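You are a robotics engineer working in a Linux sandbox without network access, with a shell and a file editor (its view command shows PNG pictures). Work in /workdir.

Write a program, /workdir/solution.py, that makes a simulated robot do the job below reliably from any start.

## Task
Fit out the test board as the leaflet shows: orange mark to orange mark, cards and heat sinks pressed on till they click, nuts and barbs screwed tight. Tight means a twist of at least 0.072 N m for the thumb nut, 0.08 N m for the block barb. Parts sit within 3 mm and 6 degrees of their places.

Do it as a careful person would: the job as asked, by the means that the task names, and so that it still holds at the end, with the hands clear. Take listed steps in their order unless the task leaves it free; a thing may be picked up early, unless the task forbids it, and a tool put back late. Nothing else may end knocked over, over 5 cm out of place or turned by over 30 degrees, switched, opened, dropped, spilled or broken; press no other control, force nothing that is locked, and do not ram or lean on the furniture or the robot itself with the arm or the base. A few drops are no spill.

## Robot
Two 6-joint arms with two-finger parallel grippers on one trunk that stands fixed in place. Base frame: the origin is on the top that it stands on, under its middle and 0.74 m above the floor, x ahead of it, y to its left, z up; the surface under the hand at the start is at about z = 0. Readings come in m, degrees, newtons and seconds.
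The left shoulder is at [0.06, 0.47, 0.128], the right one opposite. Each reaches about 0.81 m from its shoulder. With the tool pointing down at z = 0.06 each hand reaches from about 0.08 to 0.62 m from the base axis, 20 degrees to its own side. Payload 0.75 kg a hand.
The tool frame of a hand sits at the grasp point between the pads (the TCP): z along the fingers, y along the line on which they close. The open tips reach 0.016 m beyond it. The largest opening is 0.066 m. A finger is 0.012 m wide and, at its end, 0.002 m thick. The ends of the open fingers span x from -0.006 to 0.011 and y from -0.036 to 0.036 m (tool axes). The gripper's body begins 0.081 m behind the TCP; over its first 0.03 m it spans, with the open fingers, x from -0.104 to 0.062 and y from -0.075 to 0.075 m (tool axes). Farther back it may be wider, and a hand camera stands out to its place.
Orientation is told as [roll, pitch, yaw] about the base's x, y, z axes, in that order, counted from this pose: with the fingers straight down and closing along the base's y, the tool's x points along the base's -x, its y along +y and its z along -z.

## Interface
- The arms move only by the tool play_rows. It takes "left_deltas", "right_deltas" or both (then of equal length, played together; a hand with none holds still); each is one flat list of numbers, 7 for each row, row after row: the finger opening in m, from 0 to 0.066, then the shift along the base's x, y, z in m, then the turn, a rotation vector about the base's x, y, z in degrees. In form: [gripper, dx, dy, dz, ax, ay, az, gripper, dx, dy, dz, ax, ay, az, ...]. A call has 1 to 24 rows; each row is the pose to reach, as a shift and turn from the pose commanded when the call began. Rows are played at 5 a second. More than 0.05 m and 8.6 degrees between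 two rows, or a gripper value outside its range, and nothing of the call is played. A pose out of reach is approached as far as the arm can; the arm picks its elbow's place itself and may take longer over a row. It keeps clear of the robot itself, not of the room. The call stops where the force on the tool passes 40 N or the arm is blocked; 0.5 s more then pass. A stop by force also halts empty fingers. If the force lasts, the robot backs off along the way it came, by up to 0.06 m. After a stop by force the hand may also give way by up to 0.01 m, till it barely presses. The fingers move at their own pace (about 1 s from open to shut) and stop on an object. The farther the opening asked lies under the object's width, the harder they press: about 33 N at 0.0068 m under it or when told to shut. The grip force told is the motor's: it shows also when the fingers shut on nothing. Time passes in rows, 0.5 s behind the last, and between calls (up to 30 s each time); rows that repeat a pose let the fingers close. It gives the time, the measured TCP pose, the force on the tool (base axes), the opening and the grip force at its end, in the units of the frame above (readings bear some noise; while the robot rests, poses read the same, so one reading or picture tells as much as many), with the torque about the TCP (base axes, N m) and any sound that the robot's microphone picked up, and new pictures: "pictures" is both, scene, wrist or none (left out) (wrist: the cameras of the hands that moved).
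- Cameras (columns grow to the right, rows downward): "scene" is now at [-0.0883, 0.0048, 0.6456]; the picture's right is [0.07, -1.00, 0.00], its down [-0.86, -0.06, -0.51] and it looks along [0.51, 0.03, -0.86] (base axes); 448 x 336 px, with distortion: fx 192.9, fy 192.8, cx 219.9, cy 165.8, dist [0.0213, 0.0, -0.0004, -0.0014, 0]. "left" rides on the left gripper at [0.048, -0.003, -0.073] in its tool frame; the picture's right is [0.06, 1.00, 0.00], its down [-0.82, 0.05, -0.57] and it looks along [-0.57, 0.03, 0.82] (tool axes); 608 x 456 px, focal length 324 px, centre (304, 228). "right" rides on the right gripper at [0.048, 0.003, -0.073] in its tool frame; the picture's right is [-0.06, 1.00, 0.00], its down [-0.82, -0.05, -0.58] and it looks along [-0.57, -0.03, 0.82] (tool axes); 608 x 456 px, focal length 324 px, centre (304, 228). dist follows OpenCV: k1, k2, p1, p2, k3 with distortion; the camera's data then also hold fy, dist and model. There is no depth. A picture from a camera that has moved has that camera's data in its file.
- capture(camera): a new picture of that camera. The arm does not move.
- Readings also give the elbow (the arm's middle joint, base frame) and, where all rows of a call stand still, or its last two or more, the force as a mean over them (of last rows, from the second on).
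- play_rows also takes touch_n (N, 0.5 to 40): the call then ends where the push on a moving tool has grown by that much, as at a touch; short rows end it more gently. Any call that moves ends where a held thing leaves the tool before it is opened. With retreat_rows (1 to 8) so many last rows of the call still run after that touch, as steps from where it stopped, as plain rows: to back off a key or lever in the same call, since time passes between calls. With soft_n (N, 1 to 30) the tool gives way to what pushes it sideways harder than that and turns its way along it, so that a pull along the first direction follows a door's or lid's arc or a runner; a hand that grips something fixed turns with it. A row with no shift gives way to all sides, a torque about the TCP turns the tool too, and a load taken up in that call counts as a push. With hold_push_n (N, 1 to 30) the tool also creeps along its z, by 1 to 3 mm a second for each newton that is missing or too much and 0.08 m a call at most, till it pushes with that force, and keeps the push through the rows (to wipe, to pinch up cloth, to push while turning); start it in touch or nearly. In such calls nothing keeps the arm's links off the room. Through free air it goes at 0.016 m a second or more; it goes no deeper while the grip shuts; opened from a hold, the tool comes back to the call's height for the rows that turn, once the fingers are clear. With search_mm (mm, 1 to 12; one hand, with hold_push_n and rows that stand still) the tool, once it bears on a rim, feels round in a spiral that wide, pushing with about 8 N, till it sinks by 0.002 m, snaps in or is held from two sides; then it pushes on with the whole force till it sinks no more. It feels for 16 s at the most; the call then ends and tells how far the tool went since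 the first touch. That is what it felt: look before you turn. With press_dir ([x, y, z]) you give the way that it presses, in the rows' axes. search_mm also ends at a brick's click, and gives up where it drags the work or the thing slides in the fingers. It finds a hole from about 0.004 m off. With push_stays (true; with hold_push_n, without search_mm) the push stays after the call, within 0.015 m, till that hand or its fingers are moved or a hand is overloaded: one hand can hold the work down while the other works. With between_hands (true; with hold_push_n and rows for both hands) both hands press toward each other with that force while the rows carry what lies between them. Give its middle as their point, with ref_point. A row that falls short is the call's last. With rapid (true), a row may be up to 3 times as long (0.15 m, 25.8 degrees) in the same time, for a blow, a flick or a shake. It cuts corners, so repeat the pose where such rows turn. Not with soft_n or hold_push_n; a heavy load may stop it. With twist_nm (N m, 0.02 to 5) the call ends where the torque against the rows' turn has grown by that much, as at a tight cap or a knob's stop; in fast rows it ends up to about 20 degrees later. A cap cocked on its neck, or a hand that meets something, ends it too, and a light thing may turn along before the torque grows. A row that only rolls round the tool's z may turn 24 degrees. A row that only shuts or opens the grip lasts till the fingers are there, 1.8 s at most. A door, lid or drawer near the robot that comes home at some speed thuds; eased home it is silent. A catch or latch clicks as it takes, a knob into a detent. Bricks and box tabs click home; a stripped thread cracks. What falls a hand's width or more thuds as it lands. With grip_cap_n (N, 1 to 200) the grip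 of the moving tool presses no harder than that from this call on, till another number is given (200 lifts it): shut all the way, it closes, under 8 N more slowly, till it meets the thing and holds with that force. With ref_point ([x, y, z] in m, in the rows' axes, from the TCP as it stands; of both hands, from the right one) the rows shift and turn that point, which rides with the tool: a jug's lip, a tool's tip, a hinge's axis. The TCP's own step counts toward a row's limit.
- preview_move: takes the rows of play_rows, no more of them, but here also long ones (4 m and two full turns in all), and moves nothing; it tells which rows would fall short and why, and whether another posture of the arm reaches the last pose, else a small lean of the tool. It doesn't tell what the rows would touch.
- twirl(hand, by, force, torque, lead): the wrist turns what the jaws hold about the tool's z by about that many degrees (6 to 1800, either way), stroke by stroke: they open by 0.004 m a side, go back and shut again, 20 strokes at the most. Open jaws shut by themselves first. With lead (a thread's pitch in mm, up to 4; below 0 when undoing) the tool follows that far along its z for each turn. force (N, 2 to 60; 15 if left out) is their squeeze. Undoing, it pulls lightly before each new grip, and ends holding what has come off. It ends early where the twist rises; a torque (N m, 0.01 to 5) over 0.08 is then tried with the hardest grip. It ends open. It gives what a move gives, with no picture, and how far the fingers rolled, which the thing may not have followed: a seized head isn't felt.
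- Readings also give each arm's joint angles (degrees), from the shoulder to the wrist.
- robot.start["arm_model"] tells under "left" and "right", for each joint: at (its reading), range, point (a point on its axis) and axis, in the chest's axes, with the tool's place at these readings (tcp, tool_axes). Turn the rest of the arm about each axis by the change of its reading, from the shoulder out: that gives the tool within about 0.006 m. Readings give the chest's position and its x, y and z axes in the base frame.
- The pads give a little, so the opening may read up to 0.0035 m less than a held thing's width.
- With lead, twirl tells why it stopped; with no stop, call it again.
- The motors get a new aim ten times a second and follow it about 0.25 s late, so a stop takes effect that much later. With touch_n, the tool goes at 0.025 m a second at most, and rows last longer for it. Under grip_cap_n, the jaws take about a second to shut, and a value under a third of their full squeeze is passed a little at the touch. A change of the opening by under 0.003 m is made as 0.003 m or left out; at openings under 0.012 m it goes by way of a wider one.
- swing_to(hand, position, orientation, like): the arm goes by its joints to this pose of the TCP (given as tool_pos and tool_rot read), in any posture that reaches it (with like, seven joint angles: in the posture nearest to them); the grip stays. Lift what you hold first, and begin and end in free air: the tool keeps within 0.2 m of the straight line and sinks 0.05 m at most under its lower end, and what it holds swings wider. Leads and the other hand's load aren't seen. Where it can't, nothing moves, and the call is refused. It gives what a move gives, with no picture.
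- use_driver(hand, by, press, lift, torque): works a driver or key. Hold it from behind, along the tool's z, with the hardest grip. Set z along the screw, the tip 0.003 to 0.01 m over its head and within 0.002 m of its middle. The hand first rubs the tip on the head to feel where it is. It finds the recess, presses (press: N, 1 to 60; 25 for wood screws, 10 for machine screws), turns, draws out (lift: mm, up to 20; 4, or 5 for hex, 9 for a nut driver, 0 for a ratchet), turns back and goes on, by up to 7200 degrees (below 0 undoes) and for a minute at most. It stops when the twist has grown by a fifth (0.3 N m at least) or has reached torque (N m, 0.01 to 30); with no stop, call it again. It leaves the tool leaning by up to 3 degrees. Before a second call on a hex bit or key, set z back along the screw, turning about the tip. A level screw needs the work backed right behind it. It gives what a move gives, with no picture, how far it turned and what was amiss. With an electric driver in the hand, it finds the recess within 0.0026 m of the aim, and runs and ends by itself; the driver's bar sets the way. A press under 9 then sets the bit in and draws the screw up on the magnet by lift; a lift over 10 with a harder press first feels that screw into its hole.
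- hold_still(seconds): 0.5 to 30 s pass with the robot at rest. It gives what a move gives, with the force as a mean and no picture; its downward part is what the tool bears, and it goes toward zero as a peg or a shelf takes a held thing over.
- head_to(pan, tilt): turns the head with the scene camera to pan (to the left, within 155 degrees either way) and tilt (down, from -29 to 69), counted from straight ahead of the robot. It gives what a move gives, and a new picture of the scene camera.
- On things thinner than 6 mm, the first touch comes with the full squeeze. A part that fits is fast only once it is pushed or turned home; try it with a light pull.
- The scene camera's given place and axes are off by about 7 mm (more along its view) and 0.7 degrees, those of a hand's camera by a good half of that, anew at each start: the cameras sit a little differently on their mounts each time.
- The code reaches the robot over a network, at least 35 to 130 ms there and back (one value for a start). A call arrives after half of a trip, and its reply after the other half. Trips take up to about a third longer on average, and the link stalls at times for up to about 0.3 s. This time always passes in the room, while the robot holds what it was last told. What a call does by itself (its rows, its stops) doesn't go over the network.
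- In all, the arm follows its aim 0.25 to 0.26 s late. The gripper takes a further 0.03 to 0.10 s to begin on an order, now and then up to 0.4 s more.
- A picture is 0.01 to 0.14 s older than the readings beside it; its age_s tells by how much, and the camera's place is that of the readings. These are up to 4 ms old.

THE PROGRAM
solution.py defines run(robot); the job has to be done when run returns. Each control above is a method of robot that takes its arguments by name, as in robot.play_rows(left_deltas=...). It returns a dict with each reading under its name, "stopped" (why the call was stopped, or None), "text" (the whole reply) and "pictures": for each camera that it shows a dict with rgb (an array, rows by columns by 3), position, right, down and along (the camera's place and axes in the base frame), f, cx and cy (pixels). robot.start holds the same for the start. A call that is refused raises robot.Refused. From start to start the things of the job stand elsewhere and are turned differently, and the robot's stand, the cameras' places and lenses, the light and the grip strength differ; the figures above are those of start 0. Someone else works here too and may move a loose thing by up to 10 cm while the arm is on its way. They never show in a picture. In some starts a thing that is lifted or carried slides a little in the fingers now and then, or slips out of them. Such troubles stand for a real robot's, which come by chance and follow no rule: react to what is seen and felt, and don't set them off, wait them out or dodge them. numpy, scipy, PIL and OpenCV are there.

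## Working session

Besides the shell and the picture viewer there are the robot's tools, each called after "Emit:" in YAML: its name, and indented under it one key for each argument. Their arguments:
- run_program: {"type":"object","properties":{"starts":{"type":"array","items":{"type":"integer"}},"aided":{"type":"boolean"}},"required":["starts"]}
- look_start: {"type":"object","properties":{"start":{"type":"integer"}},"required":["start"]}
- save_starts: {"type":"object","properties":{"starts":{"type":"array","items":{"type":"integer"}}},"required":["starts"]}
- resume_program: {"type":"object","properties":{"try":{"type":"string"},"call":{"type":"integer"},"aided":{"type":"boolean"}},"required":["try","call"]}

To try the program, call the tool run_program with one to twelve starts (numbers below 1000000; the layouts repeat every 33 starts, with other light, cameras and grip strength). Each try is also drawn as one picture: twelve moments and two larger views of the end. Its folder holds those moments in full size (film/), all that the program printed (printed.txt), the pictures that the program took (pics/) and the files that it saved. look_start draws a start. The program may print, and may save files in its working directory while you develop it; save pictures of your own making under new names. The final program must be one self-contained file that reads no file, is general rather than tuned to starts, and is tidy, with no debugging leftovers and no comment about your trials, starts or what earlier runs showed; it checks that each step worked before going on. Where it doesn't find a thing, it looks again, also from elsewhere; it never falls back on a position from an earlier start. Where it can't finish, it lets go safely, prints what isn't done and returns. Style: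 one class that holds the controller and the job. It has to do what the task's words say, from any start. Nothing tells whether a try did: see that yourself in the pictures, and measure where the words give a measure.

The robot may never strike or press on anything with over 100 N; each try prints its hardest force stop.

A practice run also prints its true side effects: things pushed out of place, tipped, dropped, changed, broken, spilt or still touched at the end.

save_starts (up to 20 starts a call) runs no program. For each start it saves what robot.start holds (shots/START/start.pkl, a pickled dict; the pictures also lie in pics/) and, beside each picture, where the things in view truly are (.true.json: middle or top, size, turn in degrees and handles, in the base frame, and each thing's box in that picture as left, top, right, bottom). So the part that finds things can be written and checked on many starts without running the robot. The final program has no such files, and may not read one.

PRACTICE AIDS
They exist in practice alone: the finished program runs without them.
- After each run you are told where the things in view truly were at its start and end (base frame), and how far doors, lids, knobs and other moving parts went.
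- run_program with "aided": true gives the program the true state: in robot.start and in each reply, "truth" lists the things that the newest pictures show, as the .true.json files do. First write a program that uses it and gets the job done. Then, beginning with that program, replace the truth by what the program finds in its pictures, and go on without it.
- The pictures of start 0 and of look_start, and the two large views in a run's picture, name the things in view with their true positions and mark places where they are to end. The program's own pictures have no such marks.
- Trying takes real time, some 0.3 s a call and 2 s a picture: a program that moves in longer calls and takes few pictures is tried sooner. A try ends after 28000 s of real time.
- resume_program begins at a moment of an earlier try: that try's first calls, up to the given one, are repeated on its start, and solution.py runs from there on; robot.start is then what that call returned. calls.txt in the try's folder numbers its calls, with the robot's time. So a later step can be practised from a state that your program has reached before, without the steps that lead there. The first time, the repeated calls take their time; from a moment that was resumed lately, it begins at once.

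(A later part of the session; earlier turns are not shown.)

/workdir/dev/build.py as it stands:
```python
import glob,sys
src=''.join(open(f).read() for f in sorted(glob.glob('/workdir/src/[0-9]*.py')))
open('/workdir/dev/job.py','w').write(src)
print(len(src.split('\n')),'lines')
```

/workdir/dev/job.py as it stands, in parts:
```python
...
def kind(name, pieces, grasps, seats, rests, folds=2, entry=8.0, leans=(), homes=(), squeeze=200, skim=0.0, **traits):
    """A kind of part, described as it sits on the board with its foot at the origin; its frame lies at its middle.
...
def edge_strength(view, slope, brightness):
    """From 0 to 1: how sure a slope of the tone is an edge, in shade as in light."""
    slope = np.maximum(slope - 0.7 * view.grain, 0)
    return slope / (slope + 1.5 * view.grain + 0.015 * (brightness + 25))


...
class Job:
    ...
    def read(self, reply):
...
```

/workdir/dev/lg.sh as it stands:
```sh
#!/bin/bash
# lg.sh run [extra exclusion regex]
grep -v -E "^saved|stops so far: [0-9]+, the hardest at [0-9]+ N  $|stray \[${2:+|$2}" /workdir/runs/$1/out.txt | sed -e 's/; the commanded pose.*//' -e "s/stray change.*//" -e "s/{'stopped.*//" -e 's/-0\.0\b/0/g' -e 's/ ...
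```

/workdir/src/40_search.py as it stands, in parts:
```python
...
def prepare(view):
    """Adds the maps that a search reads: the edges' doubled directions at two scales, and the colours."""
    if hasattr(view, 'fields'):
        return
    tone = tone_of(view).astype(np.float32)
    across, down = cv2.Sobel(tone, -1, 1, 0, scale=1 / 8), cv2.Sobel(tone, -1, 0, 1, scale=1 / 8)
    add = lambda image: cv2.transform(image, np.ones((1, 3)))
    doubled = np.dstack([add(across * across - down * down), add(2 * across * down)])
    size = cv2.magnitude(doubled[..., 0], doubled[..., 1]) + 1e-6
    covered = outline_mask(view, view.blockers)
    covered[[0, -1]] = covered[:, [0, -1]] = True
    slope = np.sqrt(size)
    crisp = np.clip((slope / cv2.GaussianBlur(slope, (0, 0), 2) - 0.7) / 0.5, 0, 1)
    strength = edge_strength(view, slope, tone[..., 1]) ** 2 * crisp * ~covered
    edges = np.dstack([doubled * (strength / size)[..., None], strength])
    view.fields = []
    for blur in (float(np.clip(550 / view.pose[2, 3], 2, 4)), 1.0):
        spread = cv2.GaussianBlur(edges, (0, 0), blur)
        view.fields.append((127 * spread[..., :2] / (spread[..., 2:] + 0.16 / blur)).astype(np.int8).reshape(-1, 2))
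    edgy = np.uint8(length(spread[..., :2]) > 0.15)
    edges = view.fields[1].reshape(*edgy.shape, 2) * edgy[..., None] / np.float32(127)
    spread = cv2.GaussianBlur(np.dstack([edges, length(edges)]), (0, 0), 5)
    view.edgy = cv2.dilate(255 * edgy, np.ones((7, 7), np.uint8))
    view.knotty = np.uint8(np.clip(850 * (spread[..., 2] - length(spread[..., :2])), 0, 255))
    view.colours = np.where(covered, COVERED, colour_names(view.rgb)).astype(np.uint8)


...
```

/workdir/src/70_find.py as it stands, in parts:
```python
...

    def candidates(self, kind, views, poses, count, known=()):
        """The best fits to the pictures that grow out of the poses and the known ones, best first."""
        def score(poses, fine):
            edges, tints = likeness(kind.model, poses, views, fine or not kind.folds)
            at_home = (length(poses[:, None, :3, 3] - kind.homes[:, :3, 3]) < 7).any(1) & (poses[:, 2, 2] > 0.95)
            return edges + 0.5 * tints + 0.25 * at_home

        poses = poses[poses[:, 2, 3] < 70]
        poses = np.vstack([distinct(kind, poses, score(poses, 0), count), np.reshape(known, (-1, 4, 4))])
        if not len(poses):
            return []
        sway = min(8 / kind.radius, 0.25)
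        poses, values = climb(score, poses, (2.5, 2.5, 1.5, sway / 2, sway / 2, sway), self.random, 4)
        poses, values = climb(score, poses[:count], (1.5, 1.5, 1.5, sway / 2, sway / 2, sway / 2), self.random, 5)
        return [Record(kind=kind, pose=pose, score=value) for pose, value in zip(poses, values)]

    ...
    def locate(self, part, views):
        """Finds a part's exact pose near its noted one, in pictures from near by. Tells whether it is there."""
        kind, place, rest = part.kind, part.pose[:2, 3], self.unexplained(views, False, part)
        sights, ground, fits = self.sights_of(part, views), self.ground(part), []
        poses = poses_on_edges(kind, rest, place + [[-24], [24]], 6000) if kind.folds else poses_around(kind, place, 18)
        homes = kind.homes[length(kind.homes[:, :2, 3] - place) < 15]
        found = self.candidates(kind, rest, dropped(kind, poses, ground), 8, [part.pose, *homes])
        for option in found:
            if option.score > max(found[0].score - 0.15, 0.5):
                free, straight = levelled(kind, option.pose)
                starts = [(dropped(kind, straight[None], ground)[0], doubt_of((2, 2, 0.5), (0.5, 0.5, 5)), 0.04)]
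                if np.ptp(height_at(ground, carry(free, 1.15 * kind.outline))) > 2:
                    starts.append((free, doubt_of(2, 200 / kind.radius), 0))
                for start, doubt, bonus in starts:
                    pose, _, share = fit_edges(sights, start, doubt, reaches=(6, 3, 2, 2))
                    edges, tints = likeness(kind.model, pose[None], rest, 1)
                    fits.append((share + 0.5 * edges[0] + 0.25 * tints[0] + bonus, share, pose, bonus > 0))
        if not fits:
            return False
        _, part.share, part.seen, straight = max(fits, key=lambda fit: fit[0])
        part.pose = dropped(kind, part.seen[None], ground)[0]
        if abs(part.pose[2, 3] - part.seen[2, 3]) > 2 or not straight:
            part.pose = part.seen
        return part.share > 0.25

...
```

```bash
cd /workdir && python3 - <<'E'
import re
p='src/40_search.py'; s=open(p).read()
s=s.replace("""    slope = np.sqrt(size)
    crisp = np.clip((slope / cv2.GaussianBlur(slope, (0, 0), 2) - 0.7) / 0.5, 0, 1)
    strength = edge_strength(view, slope, tone[..., 1]) ** 2 * crisp * ~covered
""","""    strength = edge_strength(view, np.sqrt(size), tone[..., 1]) ** 2 * ~covered
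""")
open(p,'w').write(s)
p='src/70_find.py'; s=open(p).read()
s=s.replace("def candidates(self, kind, views, poses, count, known=()):","def candidates(self, kind, views, poses, count, known=(), sharp=False):")
s=s.replace("fine or not kind.folds)","fine or sharp)")
s=s.replace("8, [part.pose, *homes])","8, [part.pose, *homes], not kind.folds)")
open(p,'w').write(s)
E
python3 dev/build.py; (time python3 dev/e2.py 014_start0 014_start1 014_start10 014_start12 014_start4 014_start7) 2>&1 | tail -15 & (python3 dev/e4.py 014_start0 014_start1 014_start10 014_start12 014_start4 014_start7 013_start13 013_start16 2>&1 | cut -c1-260 > /tmp/e4.txt); wait; cat /tmp/e4.txt
```

```text
1918 lines
014_start10 135 long heat sink True share 0.46 err [-2.5  -1.86 -0.32] tilt 1 0 1.0s
014_start4 107 long heat sink True share 0.37 err [-1.31 -1.35 -0.33] tilt 0 0 1.1s
014_start4 115 square heat sink True share 0.43 err [ 1.34  0.84 -0.44] tilt 0 0 0.6s
014_start4 294 memory stick True share 0.59 err [-0.68  1.65  0.29] tilt 5 0 0.5s
014_start7 96 processor True share 0.33 err [ 0.13  0.19 -4.8 ] tilt 1 13 0.4s
5 bad of 44

real	0m24.406s
user	0m25.207s
sys	0m0.451s
014_start0 36 views 17 found 20 true 19s doubtful [('mountin', [128.0, -176.0], np.float64(0.82)), ('thumb n', [-113.0, 23.0], np.float64(0.64)), ('block b', [-47.0, -314.0], np.float64(0.66)), ('block b', [-49.0, -271.0], np.float64(0.59))]
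   FALSE long heat sink [-254.  134.    5.] 0.81 [('long heat sink', np.float64(11.0))]
   MISSED mounting spring [ 127. -176.    9.] 0 views at [220, 289, 300, 332, 373, 387]
   MISSED long heat sink [-248.  125.    7.] 0 views at [327, 366, 377, 403, 469, 471]
   MISSED thumb nut [-110.   22.    8.] 90 views at [253, 261, 262, 266, 316, 349]
   MISSED block barb [  14. -299.   14.] 90 views at [179, 182, 245, 291, 334, 372]
014_start1 40 views 19 found 20 true 22s doubtful [('mountin', [-164.0, -222.0], np.float64(0.87)), ('block b', [74.0, -169.0], np.float64(0.67))]
   MISSED mounting spring [-164. -223.    9.] 0 views at [217, 279, 297, 308, 316, 401]
014_start10 36 views 18 found 20 true 18s doubtful [('thumb n', [-222.0, -185.0], np.float64(0.75)), ('mountin', [151.0, -130.0], np.float64(0.47)), ('mountin', [-356.0, 469.0], np.float64(0.37))]
   MISSED mounting spring [-222. -185.    9.] 0 views at [306, 335, 401, 519, 611, 612]
   MISSED mounting spring [  75. -315.    6.] 90 views at [273, 349, 374, 434, 532]
014_start12 38 views 16 found 18 true 21s doubtful [('mountin', [-151.0, -178.0], np.float64(0.81)), ('mountin', [-231.0, -229.0], np.float64(0.81)), ('mountin', [155.0, -74.0], np.float64(0.66)), ('block b', [-137.0, -337.0], np.float64(0.63)), ('mountin', [-
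   FALSE graphics card [242. 321.   6.] 0.90 []
   FALSE memory stick [ -8. 186.  22.] 0.81 []
   MISSED mounting spring [-232. -228.    9.] 0 views at [297, 310, 335, 640, 644]
   MISSED mounting spring [-151. -178.    9.] 0 views at [260, 276, 289, 311, 319, 323]
   MISSED mounting spring [154. -74.  14.] 0 views at [255, 256, 307, 319, 321, 330]
   MISSED block barb [-137. -336.   10.] 90 views at [276, 288, 317, 372, 477]
014_start4 42 views 19 found 20 true 27s doubtful [('thumb n', [215.0, -328.0], np.float64(0.79)), ('mountin', [53.0, -346.0], np.float64(0.57))]
   FALSE block barb [ -54. -273.   15.] 0.66 []
   MISSED mounting spring [ 214. -327.    9.] 0 views at [298, 301, 301, 510, 535, 540]
   MISSED block barb [ -36. -337.   14.] 90 views at [172, 178, 179, 181, 284, 318]
014_start7 37 views 19 found 20 true 23s doubtful [('block b', [-160.0, -139.0], np.float64(0.66)), ('block b', [-159.0, -139.0], np.float64(0.68))]
   MISSED block barb [-159. -139.   10.] 90 views at [294, 295, 308, 346, 349, 363]
013_start13 41 views 17 found 20 true 27s doubtful [('mountin', [-145.0, -311.0], np.float64(0.83)), ('mountin', [-195.0, -107.0], np.float64(0.75)), ('mountin', [121.0, -430.0], np.float64(0.63)), ('block b', [188.0, -102.0], np.float64(0.56))]
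   MISSED mounting spring [-144. -311.    9.] 0 views at [298, 320, 329, 358, 577, 618]
   MISSED block barb [ 188. -102.   10.] 90 views at [250, 330, 332, 342, 351, 352]
   MISSED mounting spring [-195. -108.    9.] 0 views at [281, 294, 306, 347, 367, 499]
013_start16 39 views 15 found 19 true 20s doubtful [('mountin', [139.0, -163.0], np.float64(0.9)), ('mountin', [177.0, -193.0], np.float64(0.84)), ('mountin', [-210.0, -221.0], np.float64(0.81)), ('block b', [52.0, -341.0], np.float64(0.54)), ('block b', [-58.
   FALSE graphics card [-116.  130.   12.] 0.71 []
   MISSED mounting spring [-211. -222.    9.] 0 views at [293, 311, 315, 324, 442, 456]
   MISSED mounting spring [   2. -363.    6.] 90 views at [278, 324, 381, 557, 653]
   MISSED mounting spring [ 140. -163.    9.] 0 views at [230, 262, 263, 291, 306, 310]
   MISSED mounting spring [ 177. -192.    9.] 0 views at [226, 281, 283, 292, 298, 321]
   MISSED block barb [  52. -342.   14.] 90 views at [280, 306, 310]
```

Emit:
look_start:
  start: 3

```text
t: 0.0
left_tool_pos: [0.2964, 0.1924, 0.254]
left_tool_rot: [0.7, 0.5, -0.2]
left_force: [-0.2, 0.0, 0.7]
left_ft_torque: [-0.04, -0.04, 0.03]
left_grip_width: 0.066
left_gripper_force: 0.1
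left_joint angles: [49.6, 1.8, 0.0, 82.9, 0.0, 96.2, 49.3]
left_elbow: [0.105, 0.4181, 0.426]
right_tool_pos: [0.3454, -0.0712, 0.2298]
right_tool_rot: [-0.8, 0.6, 0.2]
right_force: [0.7, 0.4, 0.5]
right_ft_torque: [0.03, 0.0, 0.0]
right_grip_width: 0.066
right_gripper_force: 0.1
right_joint angles: [54.4, 30.4, 0.0, 45.6, 0.0, 105.1, 54.2]
right_elbow: [0.1782, -0.3051, 0.3569]
chest position: [0.0001, -0.0001, 0.1279]
chest axes: [[1.0, 0.0, 0.0], [0.0, 1.0, 0.0], [0.0, 0.0, 1.0]]
head pan, tilt: [1.3, 68.8]
pictures: runs/021_start3/pics/000_scene.png, runs/021_start3/pics/000_right.png, runs/021_start3/pics/000_left.png
```

View /workdir/runs/021_start3/pics/000_scene.png

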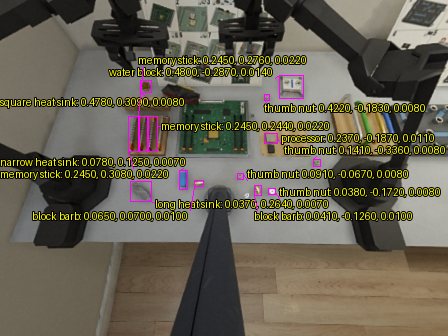

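View /workdir/v/a.png

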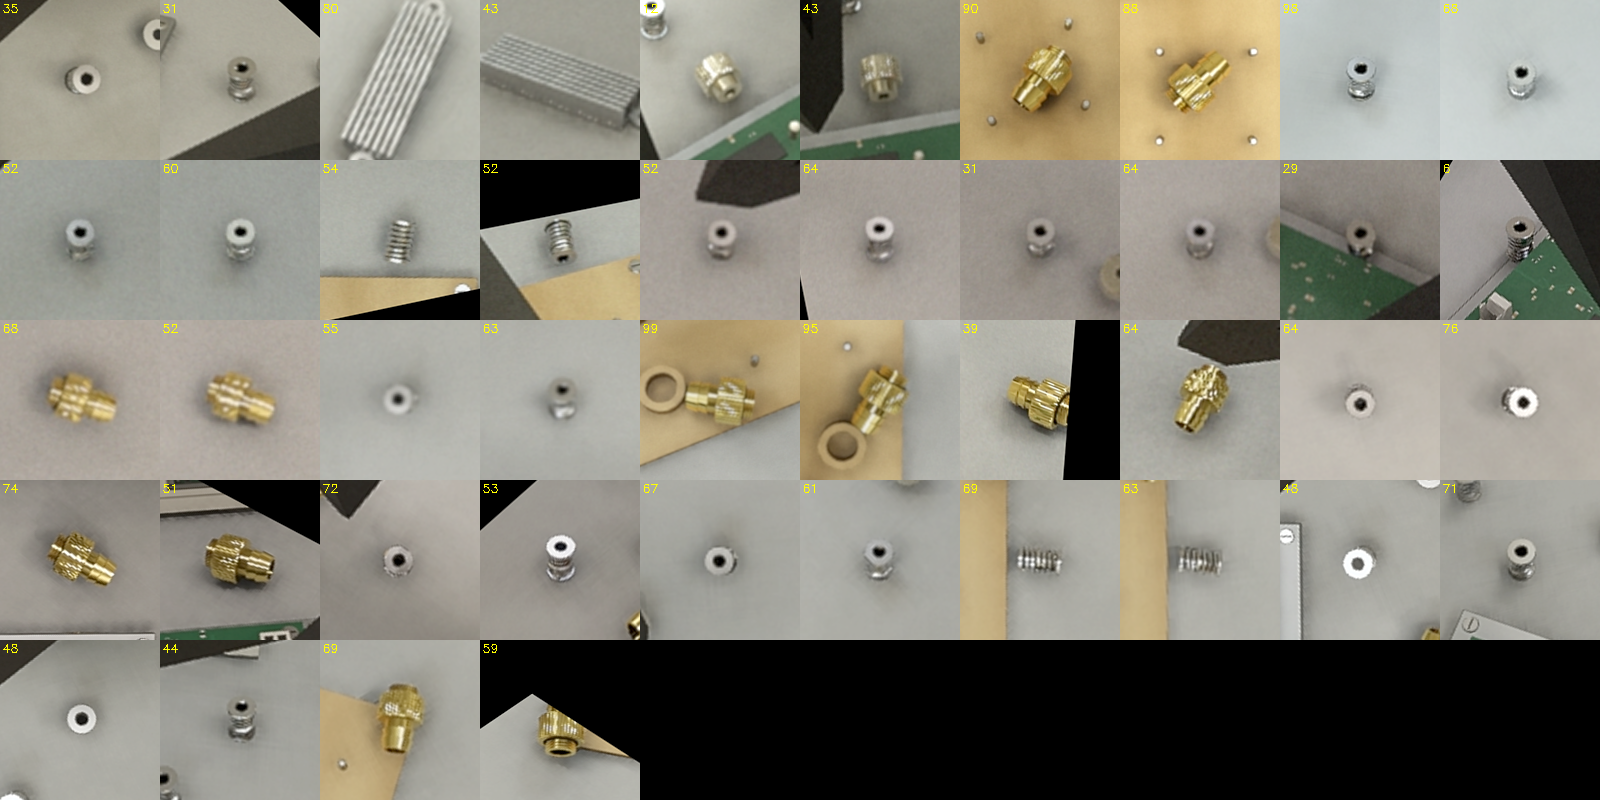

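```bash
cd /workdir && for r in 014_start0 014_start1 014_start7; do echo $r; dev/lg.sh $r 'play_rows' | awk '/===== processor/{f=1} /===== water/{f=0} f' | cut -c1-170; done; dev/lg.sh 014_start4 | awk '/===== long/{f=1} /===== square/{f=0} f' | cut -c1-200
```

```text
014_start0
===== processor
 94 examined 0.74 0.99 [0 0 0 | 0 0 0] 0.02 right 0 processor at [ -60.1 -208.1 15.8] up [-0. 0.01 1. ] true [ -60. -208. 16.] yaw 0 tilt 0
 97 stand-off [0 -0.1 0.7 | 0.1 -0.3 0] 0.76 
 99 arrived [1.0 0.8 0.2 | 0 0 0.2] 
 101 settled [1.9 0 1.1 | 0 0.4 0] 
 103 closed -0.60 9.00 
SETBACK stopped in row 3 (right hand): the held thing left the tool
014_start1
===== processor
 104 examined 0.79 1.11 [0 0 0 | 0 0 0] 0.05 right 0 processor at [ -61.7 -234. 12.3] up [0.27 0. 0.96] true [ -61. -234. 12.] yaw 0 tilt 16
 107 stand-off [-0.1 -0.3 0.4 | -0.6 -0.1 -0.1] 0.77 
 109 arrived [-1.6 -0.4 0 | -0.2 0 0] 
 111 settled [-0.6 0 -2.2 | 0 -0.3 0] 
 113 closed -0.50 8.70 
 115 grip [0.3 0.1 0.3 | 1.0 0.5 0] 0.63 [-0.3 0.1 -1.9 | 1.0 0.2 0] 
SETBACK no place for the processor
014_start7
===== processor
 96 examined 0.68 0.96 [0 0 0 | 0 0 0] 0.14 right 0 processor at [ -19.9 -230.1 11. ] up [-0.22 -0.01 0.97] true [ -20. -230. 11.] yaw 3.0 tilt 13
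 99 stand-off [0 0 0.3 | -0.4 0.3 0.1] 0.79 
 101 arrived [0.9 0 0 | -0.1 0.1 -0.1] 
 103 settled [-0.2 0 -0.4 | 0 0.4 0] 
 105 closed -0.60 9.30 
 107 grip [-1.1 0.2 0.2 | 0.5 -0.7 -0.3] 0.64 [-1.2 0.2 -0.2 | 0.5 -0.3 -0.3] 
 110 grip [0.4 -0.1 -0.7 | -1.9 1.4 -0.2] 0.51 [-0.9 0.1 -0.9 | -1.4 1.1 -0.5] 
 110 hover [2.0 -3.6 6.4 | 1.4 1.7 -0.1] F [ 3.7 9.1 -1.7] w 36.9 
 111 lower [-2.1 2.0 10.3 | 0.3 -0.3 -0.1] F [-2.8 -7.9 -0.6] w 36.9 
 115 settled [2.7 0 6.4 | 0.1 0.1 -0.5] F [ 0.2 -1.4 -1.9] w 36.9 
 116 probe [2.9 -0.5 1.9 | 0.5 -0.4 0.3] F [ 1.5 2.4 10.3] w 36.8 
 117 grip [-0.2 -0.1 -0.2 | 0.1 -3.0 0.2] 0.58 [-1.0 0 -1.0 | -1.3 -1.9 -0.3] 
 117 peek seen [2.9 -0.7 1.9 | 0.4 -3.3 0.1] F [ 1.5 2.4 10.3] w 36.8 
 true [ 3. 0. 21.] yaw -90.0 tilt 3 
 126 verified [3.1 -0.3 1.7 | 0.6 -1.0 0.1] 0.58 processor at [ 0. 0. 19.8] up [0. 0. 1.] true [ 3. 0. 21.] yaw -90.0 tilt 3
===== long heat sink
 107 examined 0.40 0.93 [0 0 0 | 0 0 0] inf left 0 long heat sink at [ 46. 444.3 6.2] up [0.2 0.1 0.97] true [ 45. 444. 7.] yaw 133.0 tilt 0
SETBACK no grasp gets the long heat sink fitted
```

```bash
cd /workdir && grep -h -B3 -A2 -E "searched" runs/014_*/out.txt | grep -v "true \[" | cut -c1-330 | head -40; grep -h -E "twirl" runs/014_*/out.txt | cut -c1-330 | sed -e 's/^ *[0-9]* //' | sort | uniq -c | sort -rn | head -12; grep -h -i -E "snap|click|thud" runs/01[45]_*/out.txt | cut -c1-260 | head -12
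```

```text
      2 twirl fingers rolled: 360.0|strokes: 5  
      1 twirled [2.7 -0.8 -4.5 | -0.6 1.2 -151.1] F [0.7 0.5 1. ] w 65.5 
      1 twirled [1.8 -2.6 3.4 | 0.6 1.3 -149.6] F [ 1.  -0.2  0.8] w 65.5 
      1 twirled [1.6 0.4 8.4 | -2.7 2.6 -145.5] F [-2.9 -4.9 -0.4] w 66.0 
      1 twirled [1.5 -3.3 4.7 | -2.5 2.2 -76.0] F [-0.9 -0.5 -1. ] w 66.0 
      1 twirled [0.9 1.1 5.4 | -1.1 1.0 -26.9] F [-2.  -2.3 -0.1] w 26.0 
      1 twirled [0.7 0.4 -0.5 | -2.0 1.7 -22.3] F [0.8 2.8 0.3] w 48.0 
      1 twirled [0.4 0.1 -3.7 | 0.6 2.7 -156.1] F [-0.4 -0.2 -0.3] w 13.9 
      1 twirled [0.3 -4.3 -3.2 | 0.4 6.1 -150.5] F [1.9 2.4 0.1] w 65.8 
      1 twirled [0.1 -0.3 4.8 | -3.3 5.3 -156.2] F [-1.  -0.2 -0.9] w 45.9 
      1 twirled [0.1 -0.0 0.2 | -3.6 5.4 -163.2] F [-1.7 -2.5 -0.9] w 47.1 
      1 twirled [-7.7 8.4 8.6 | -2.6 3.2 -112.1] F [-0.6  0.9  0.8] w 0.0 
     119 play_rows heard: snap  
     202 play_rows heard: snap  
     138 play_rows heard: snap  
     177 play_rows heard: snap  
     164 play_rows heard: snap  
     237 play_rows heard: snap|stops so far: 1, the hardest at 42 N  
     278 play_rows heard: snap|stops so far: 1, the hardest at 42 N  
     319 play_rows heard: snap|stops so far: 2, the hardest at 42 N  
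```

```bash
cd /workdir && ls runs/015_start0 runs/016_start1; dev/lg.sh 015_start0 | awk '/===== thumb/{f=1} f' | cut -c1-210 | head -70; grep -h -E "search|spiral|felt" runs/01[56]_*/out.txt | cut -c1-300 | head
```

```text
runs/015_start0:
calls.txt
film
film.png
out.txt
pics
printed.txt
solution.py
w

runs/016_start1:
L.pkl
calls.txt
film
film.png
out.txt
pics
printed.txt
solution.py
w
```

```bash
cd /workdir && dev/lg.sh 014_start0 'stand-off|arrived|settled \[.*\] $|closed|grip' | awk '/===== thumb/{f=1} f' | cut -c1-250 | head -64
```

```text
===== thumb nut
 241 examined 0.54 1.00 [0 0 0.3 | 0 0 0] 4.60 right 191 thumb nut at [-234.5 -250. 8. ] up [-0.01 -0. 1. ] true [-234. -250. 8.] yaw 89.0 tilt 0
 256 put [1.1 0.7 -1.0 | 0.2 -0.4 0] 
 264 examined 0.53 1.02 [0 0 0.2 | 0 0 0] 0.00 right 1 thumb nut at [ 101.2 -352.8 8. ] up [-0.01 -0. 1. ] true [ 101. -353. 8.] yaw -102.0 tilt 0
 278 hover [1.7 0 17.2 | -0.7 -1.2 -0.2] F [1.3 0.8 2.2] w 15.5 
 279 lower [2.8 -2.1 12.3 | -0.1 0.2 -0.1] F [0.5 1.6 2.2] w 15.5 
 283 settled [0.4 0.2 12.0 | 0.1 0.1 -0.1] F [0.2 0.8 2.3] w 15.5 
 284 probe [0.4 -0.1 5.4 | -0.3 0 0] F [1. 1.5 8. ] w 15.5 
 285 down [0.6 -0.1 5.3 | 0.1 -0.4 -0.1] F [ 0.3 -1.5 17.5] w 15.5 
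 286 peek seen [0.2 -0.2 6.3 | 2.7 -1.9 -0.1] F [ 0.3 -1.5 17.5] w 15.5 
 true [ 44. -40. 60.] yaw -53.0 tilt 0 
 287 pressed [0.5 -0.1 5.4 | 0 -0.3 -0.1] F [-0.1 -1.4 11.7] w 15.5 
 288 twirl fingers rolled: 342.0|strokes: 8|stopped: the arm has no room for the strokes | stopped: the arm has no room for the strokes
 288 twirled [0.4 0.1 -3.7 | 0.6 2.7 -156.1] F [-0.4 -0.2 -0.3] w 13.9 
 true [ 44. -40. 59.] yaw -23.0 tilt 0 
 298 verified [0 0.1 6.3 | -2.7 -3.9 0] 0.47 thumb nut at [ 44. -40. 53.] up [0. 0. 1.] true [ 44. -40. 59.] yaw -26.0 tilt 0
===== thumb nut
 302 examined 0.73 1.12 [0 0 0.3 | 0 0 0] 4.54 right 191 thumb nut at [-166.7 -122.9 8. ] up [0.01 0.01 1. ] true [-167. -123. 8.] yaw 3.0 tilt 0
 313 slid? [-1.6 0 2.0 | -0.1 -2.1 0] 0.59 
 315 put [0.2 0.4 -2.0 | 0.3 0 0.1] 
 323 examined 0.50 1.00 [0 0 -0.7 | 0 0 0] 0.04 right 23 thumb nut at [ 154.7 -203.8 8. ] up [-0. -0. 1.] true [ 154. -204. 8.] yaw 0 tilt 0
 337 hover [0.7 0.1 21.4 | -0.4 -0.1 0.3] F [0.4 0.2 1.8] w 16.7 
 338 lower [-1.1 -0.4 13.0 | 0 -0.1 -0.2] F [0. 0.6 2. ] w 16.7 
 342 settled [0.3 1.1 11.3 | 0.4 -0.1 0.3] F [ 2.7 6.5 -1. ] w 16.7 
 343 probe [0.2 0.3 5.9 | 0 -0.4 0.4] F [1.6 2.4 6. ] w 16.7 
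 344 down [0.3 0.2 5.7 | 0.4 -0.5 0.3] F [-0.9 -3.1 16.8] w 16.7 
 345 peek seen [0.2 0.2 6.0 | -2.1 0 0.1] F [-0.9 -3.1 16.8] w 16.7 
 true [-44. -40. 60.] yaw 78.0 tilt 0 
 346 pressed [0.2 0.2 5.8 | 0.4 -0.4 0.3] F [-1.2 -1.8 12.1] w 16.7 
 347 twirl fingers rolled: 360.0|strokes: 7 
 347 twirled [-0.8 1.1 6.6 | -1.0 0.4 1.0] F [-0.3 -0.9 0.5] w 65.7 
 true [-44. -40. 59.] yaw 98.0 tilt 0 
 349 twirl fingers rolled: 760.0|strokes: 7 
 349 twirled [0.1 -0.3 4.8 | -3.3 5.3 -156.2] F [-1. -0.2 -0.9] w 45.9 
 true [-44. -40. 58.] yaw 64.0 tilt 0 
 351 twirl fingers rolled: 832.0|strokes: 6 
 351 twirled [0.1 0 0.2 | -3.6 5.4 -163.2] F [-1.7 -2.5 -0.9] w 47.1 
 true [-44. -40. 56.] yaw -40.0 tilt 0 
 353 twirl fingers rolled: 257.0|strokes: 4|stopped: the twist at the wrist rose to the torque asked for | stopped: the twist at the wrist rose to the torque asked for
 353 twirled [0.7 0.4 -0.5 | -2.0 1.7 -22.3] F [0.8 2.8 0.3] w 48.0 
 true [-44. -40. 55.] yaw 78.0 tilt 0 
 363 verified [-0.4 0.6 1.7 | 4.4 0.9 0.6] 0.50 thumb nut at [-44. -40. 53.] up [0. 0. 1.] true [-44. -40. 55.] yaw 78.0 tilt 0
===== block barb
 367 examined 0.19 0.68 [0 0 0 | 0 0 0] inf left 0 block barb at [ 13.4 -287.9 12.3] up [-0.37 0. 0.93] true [ 14. -299. 14.] yaw -47.0 tilt 90
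SETBACK no grasp gets the block barb fitted
```

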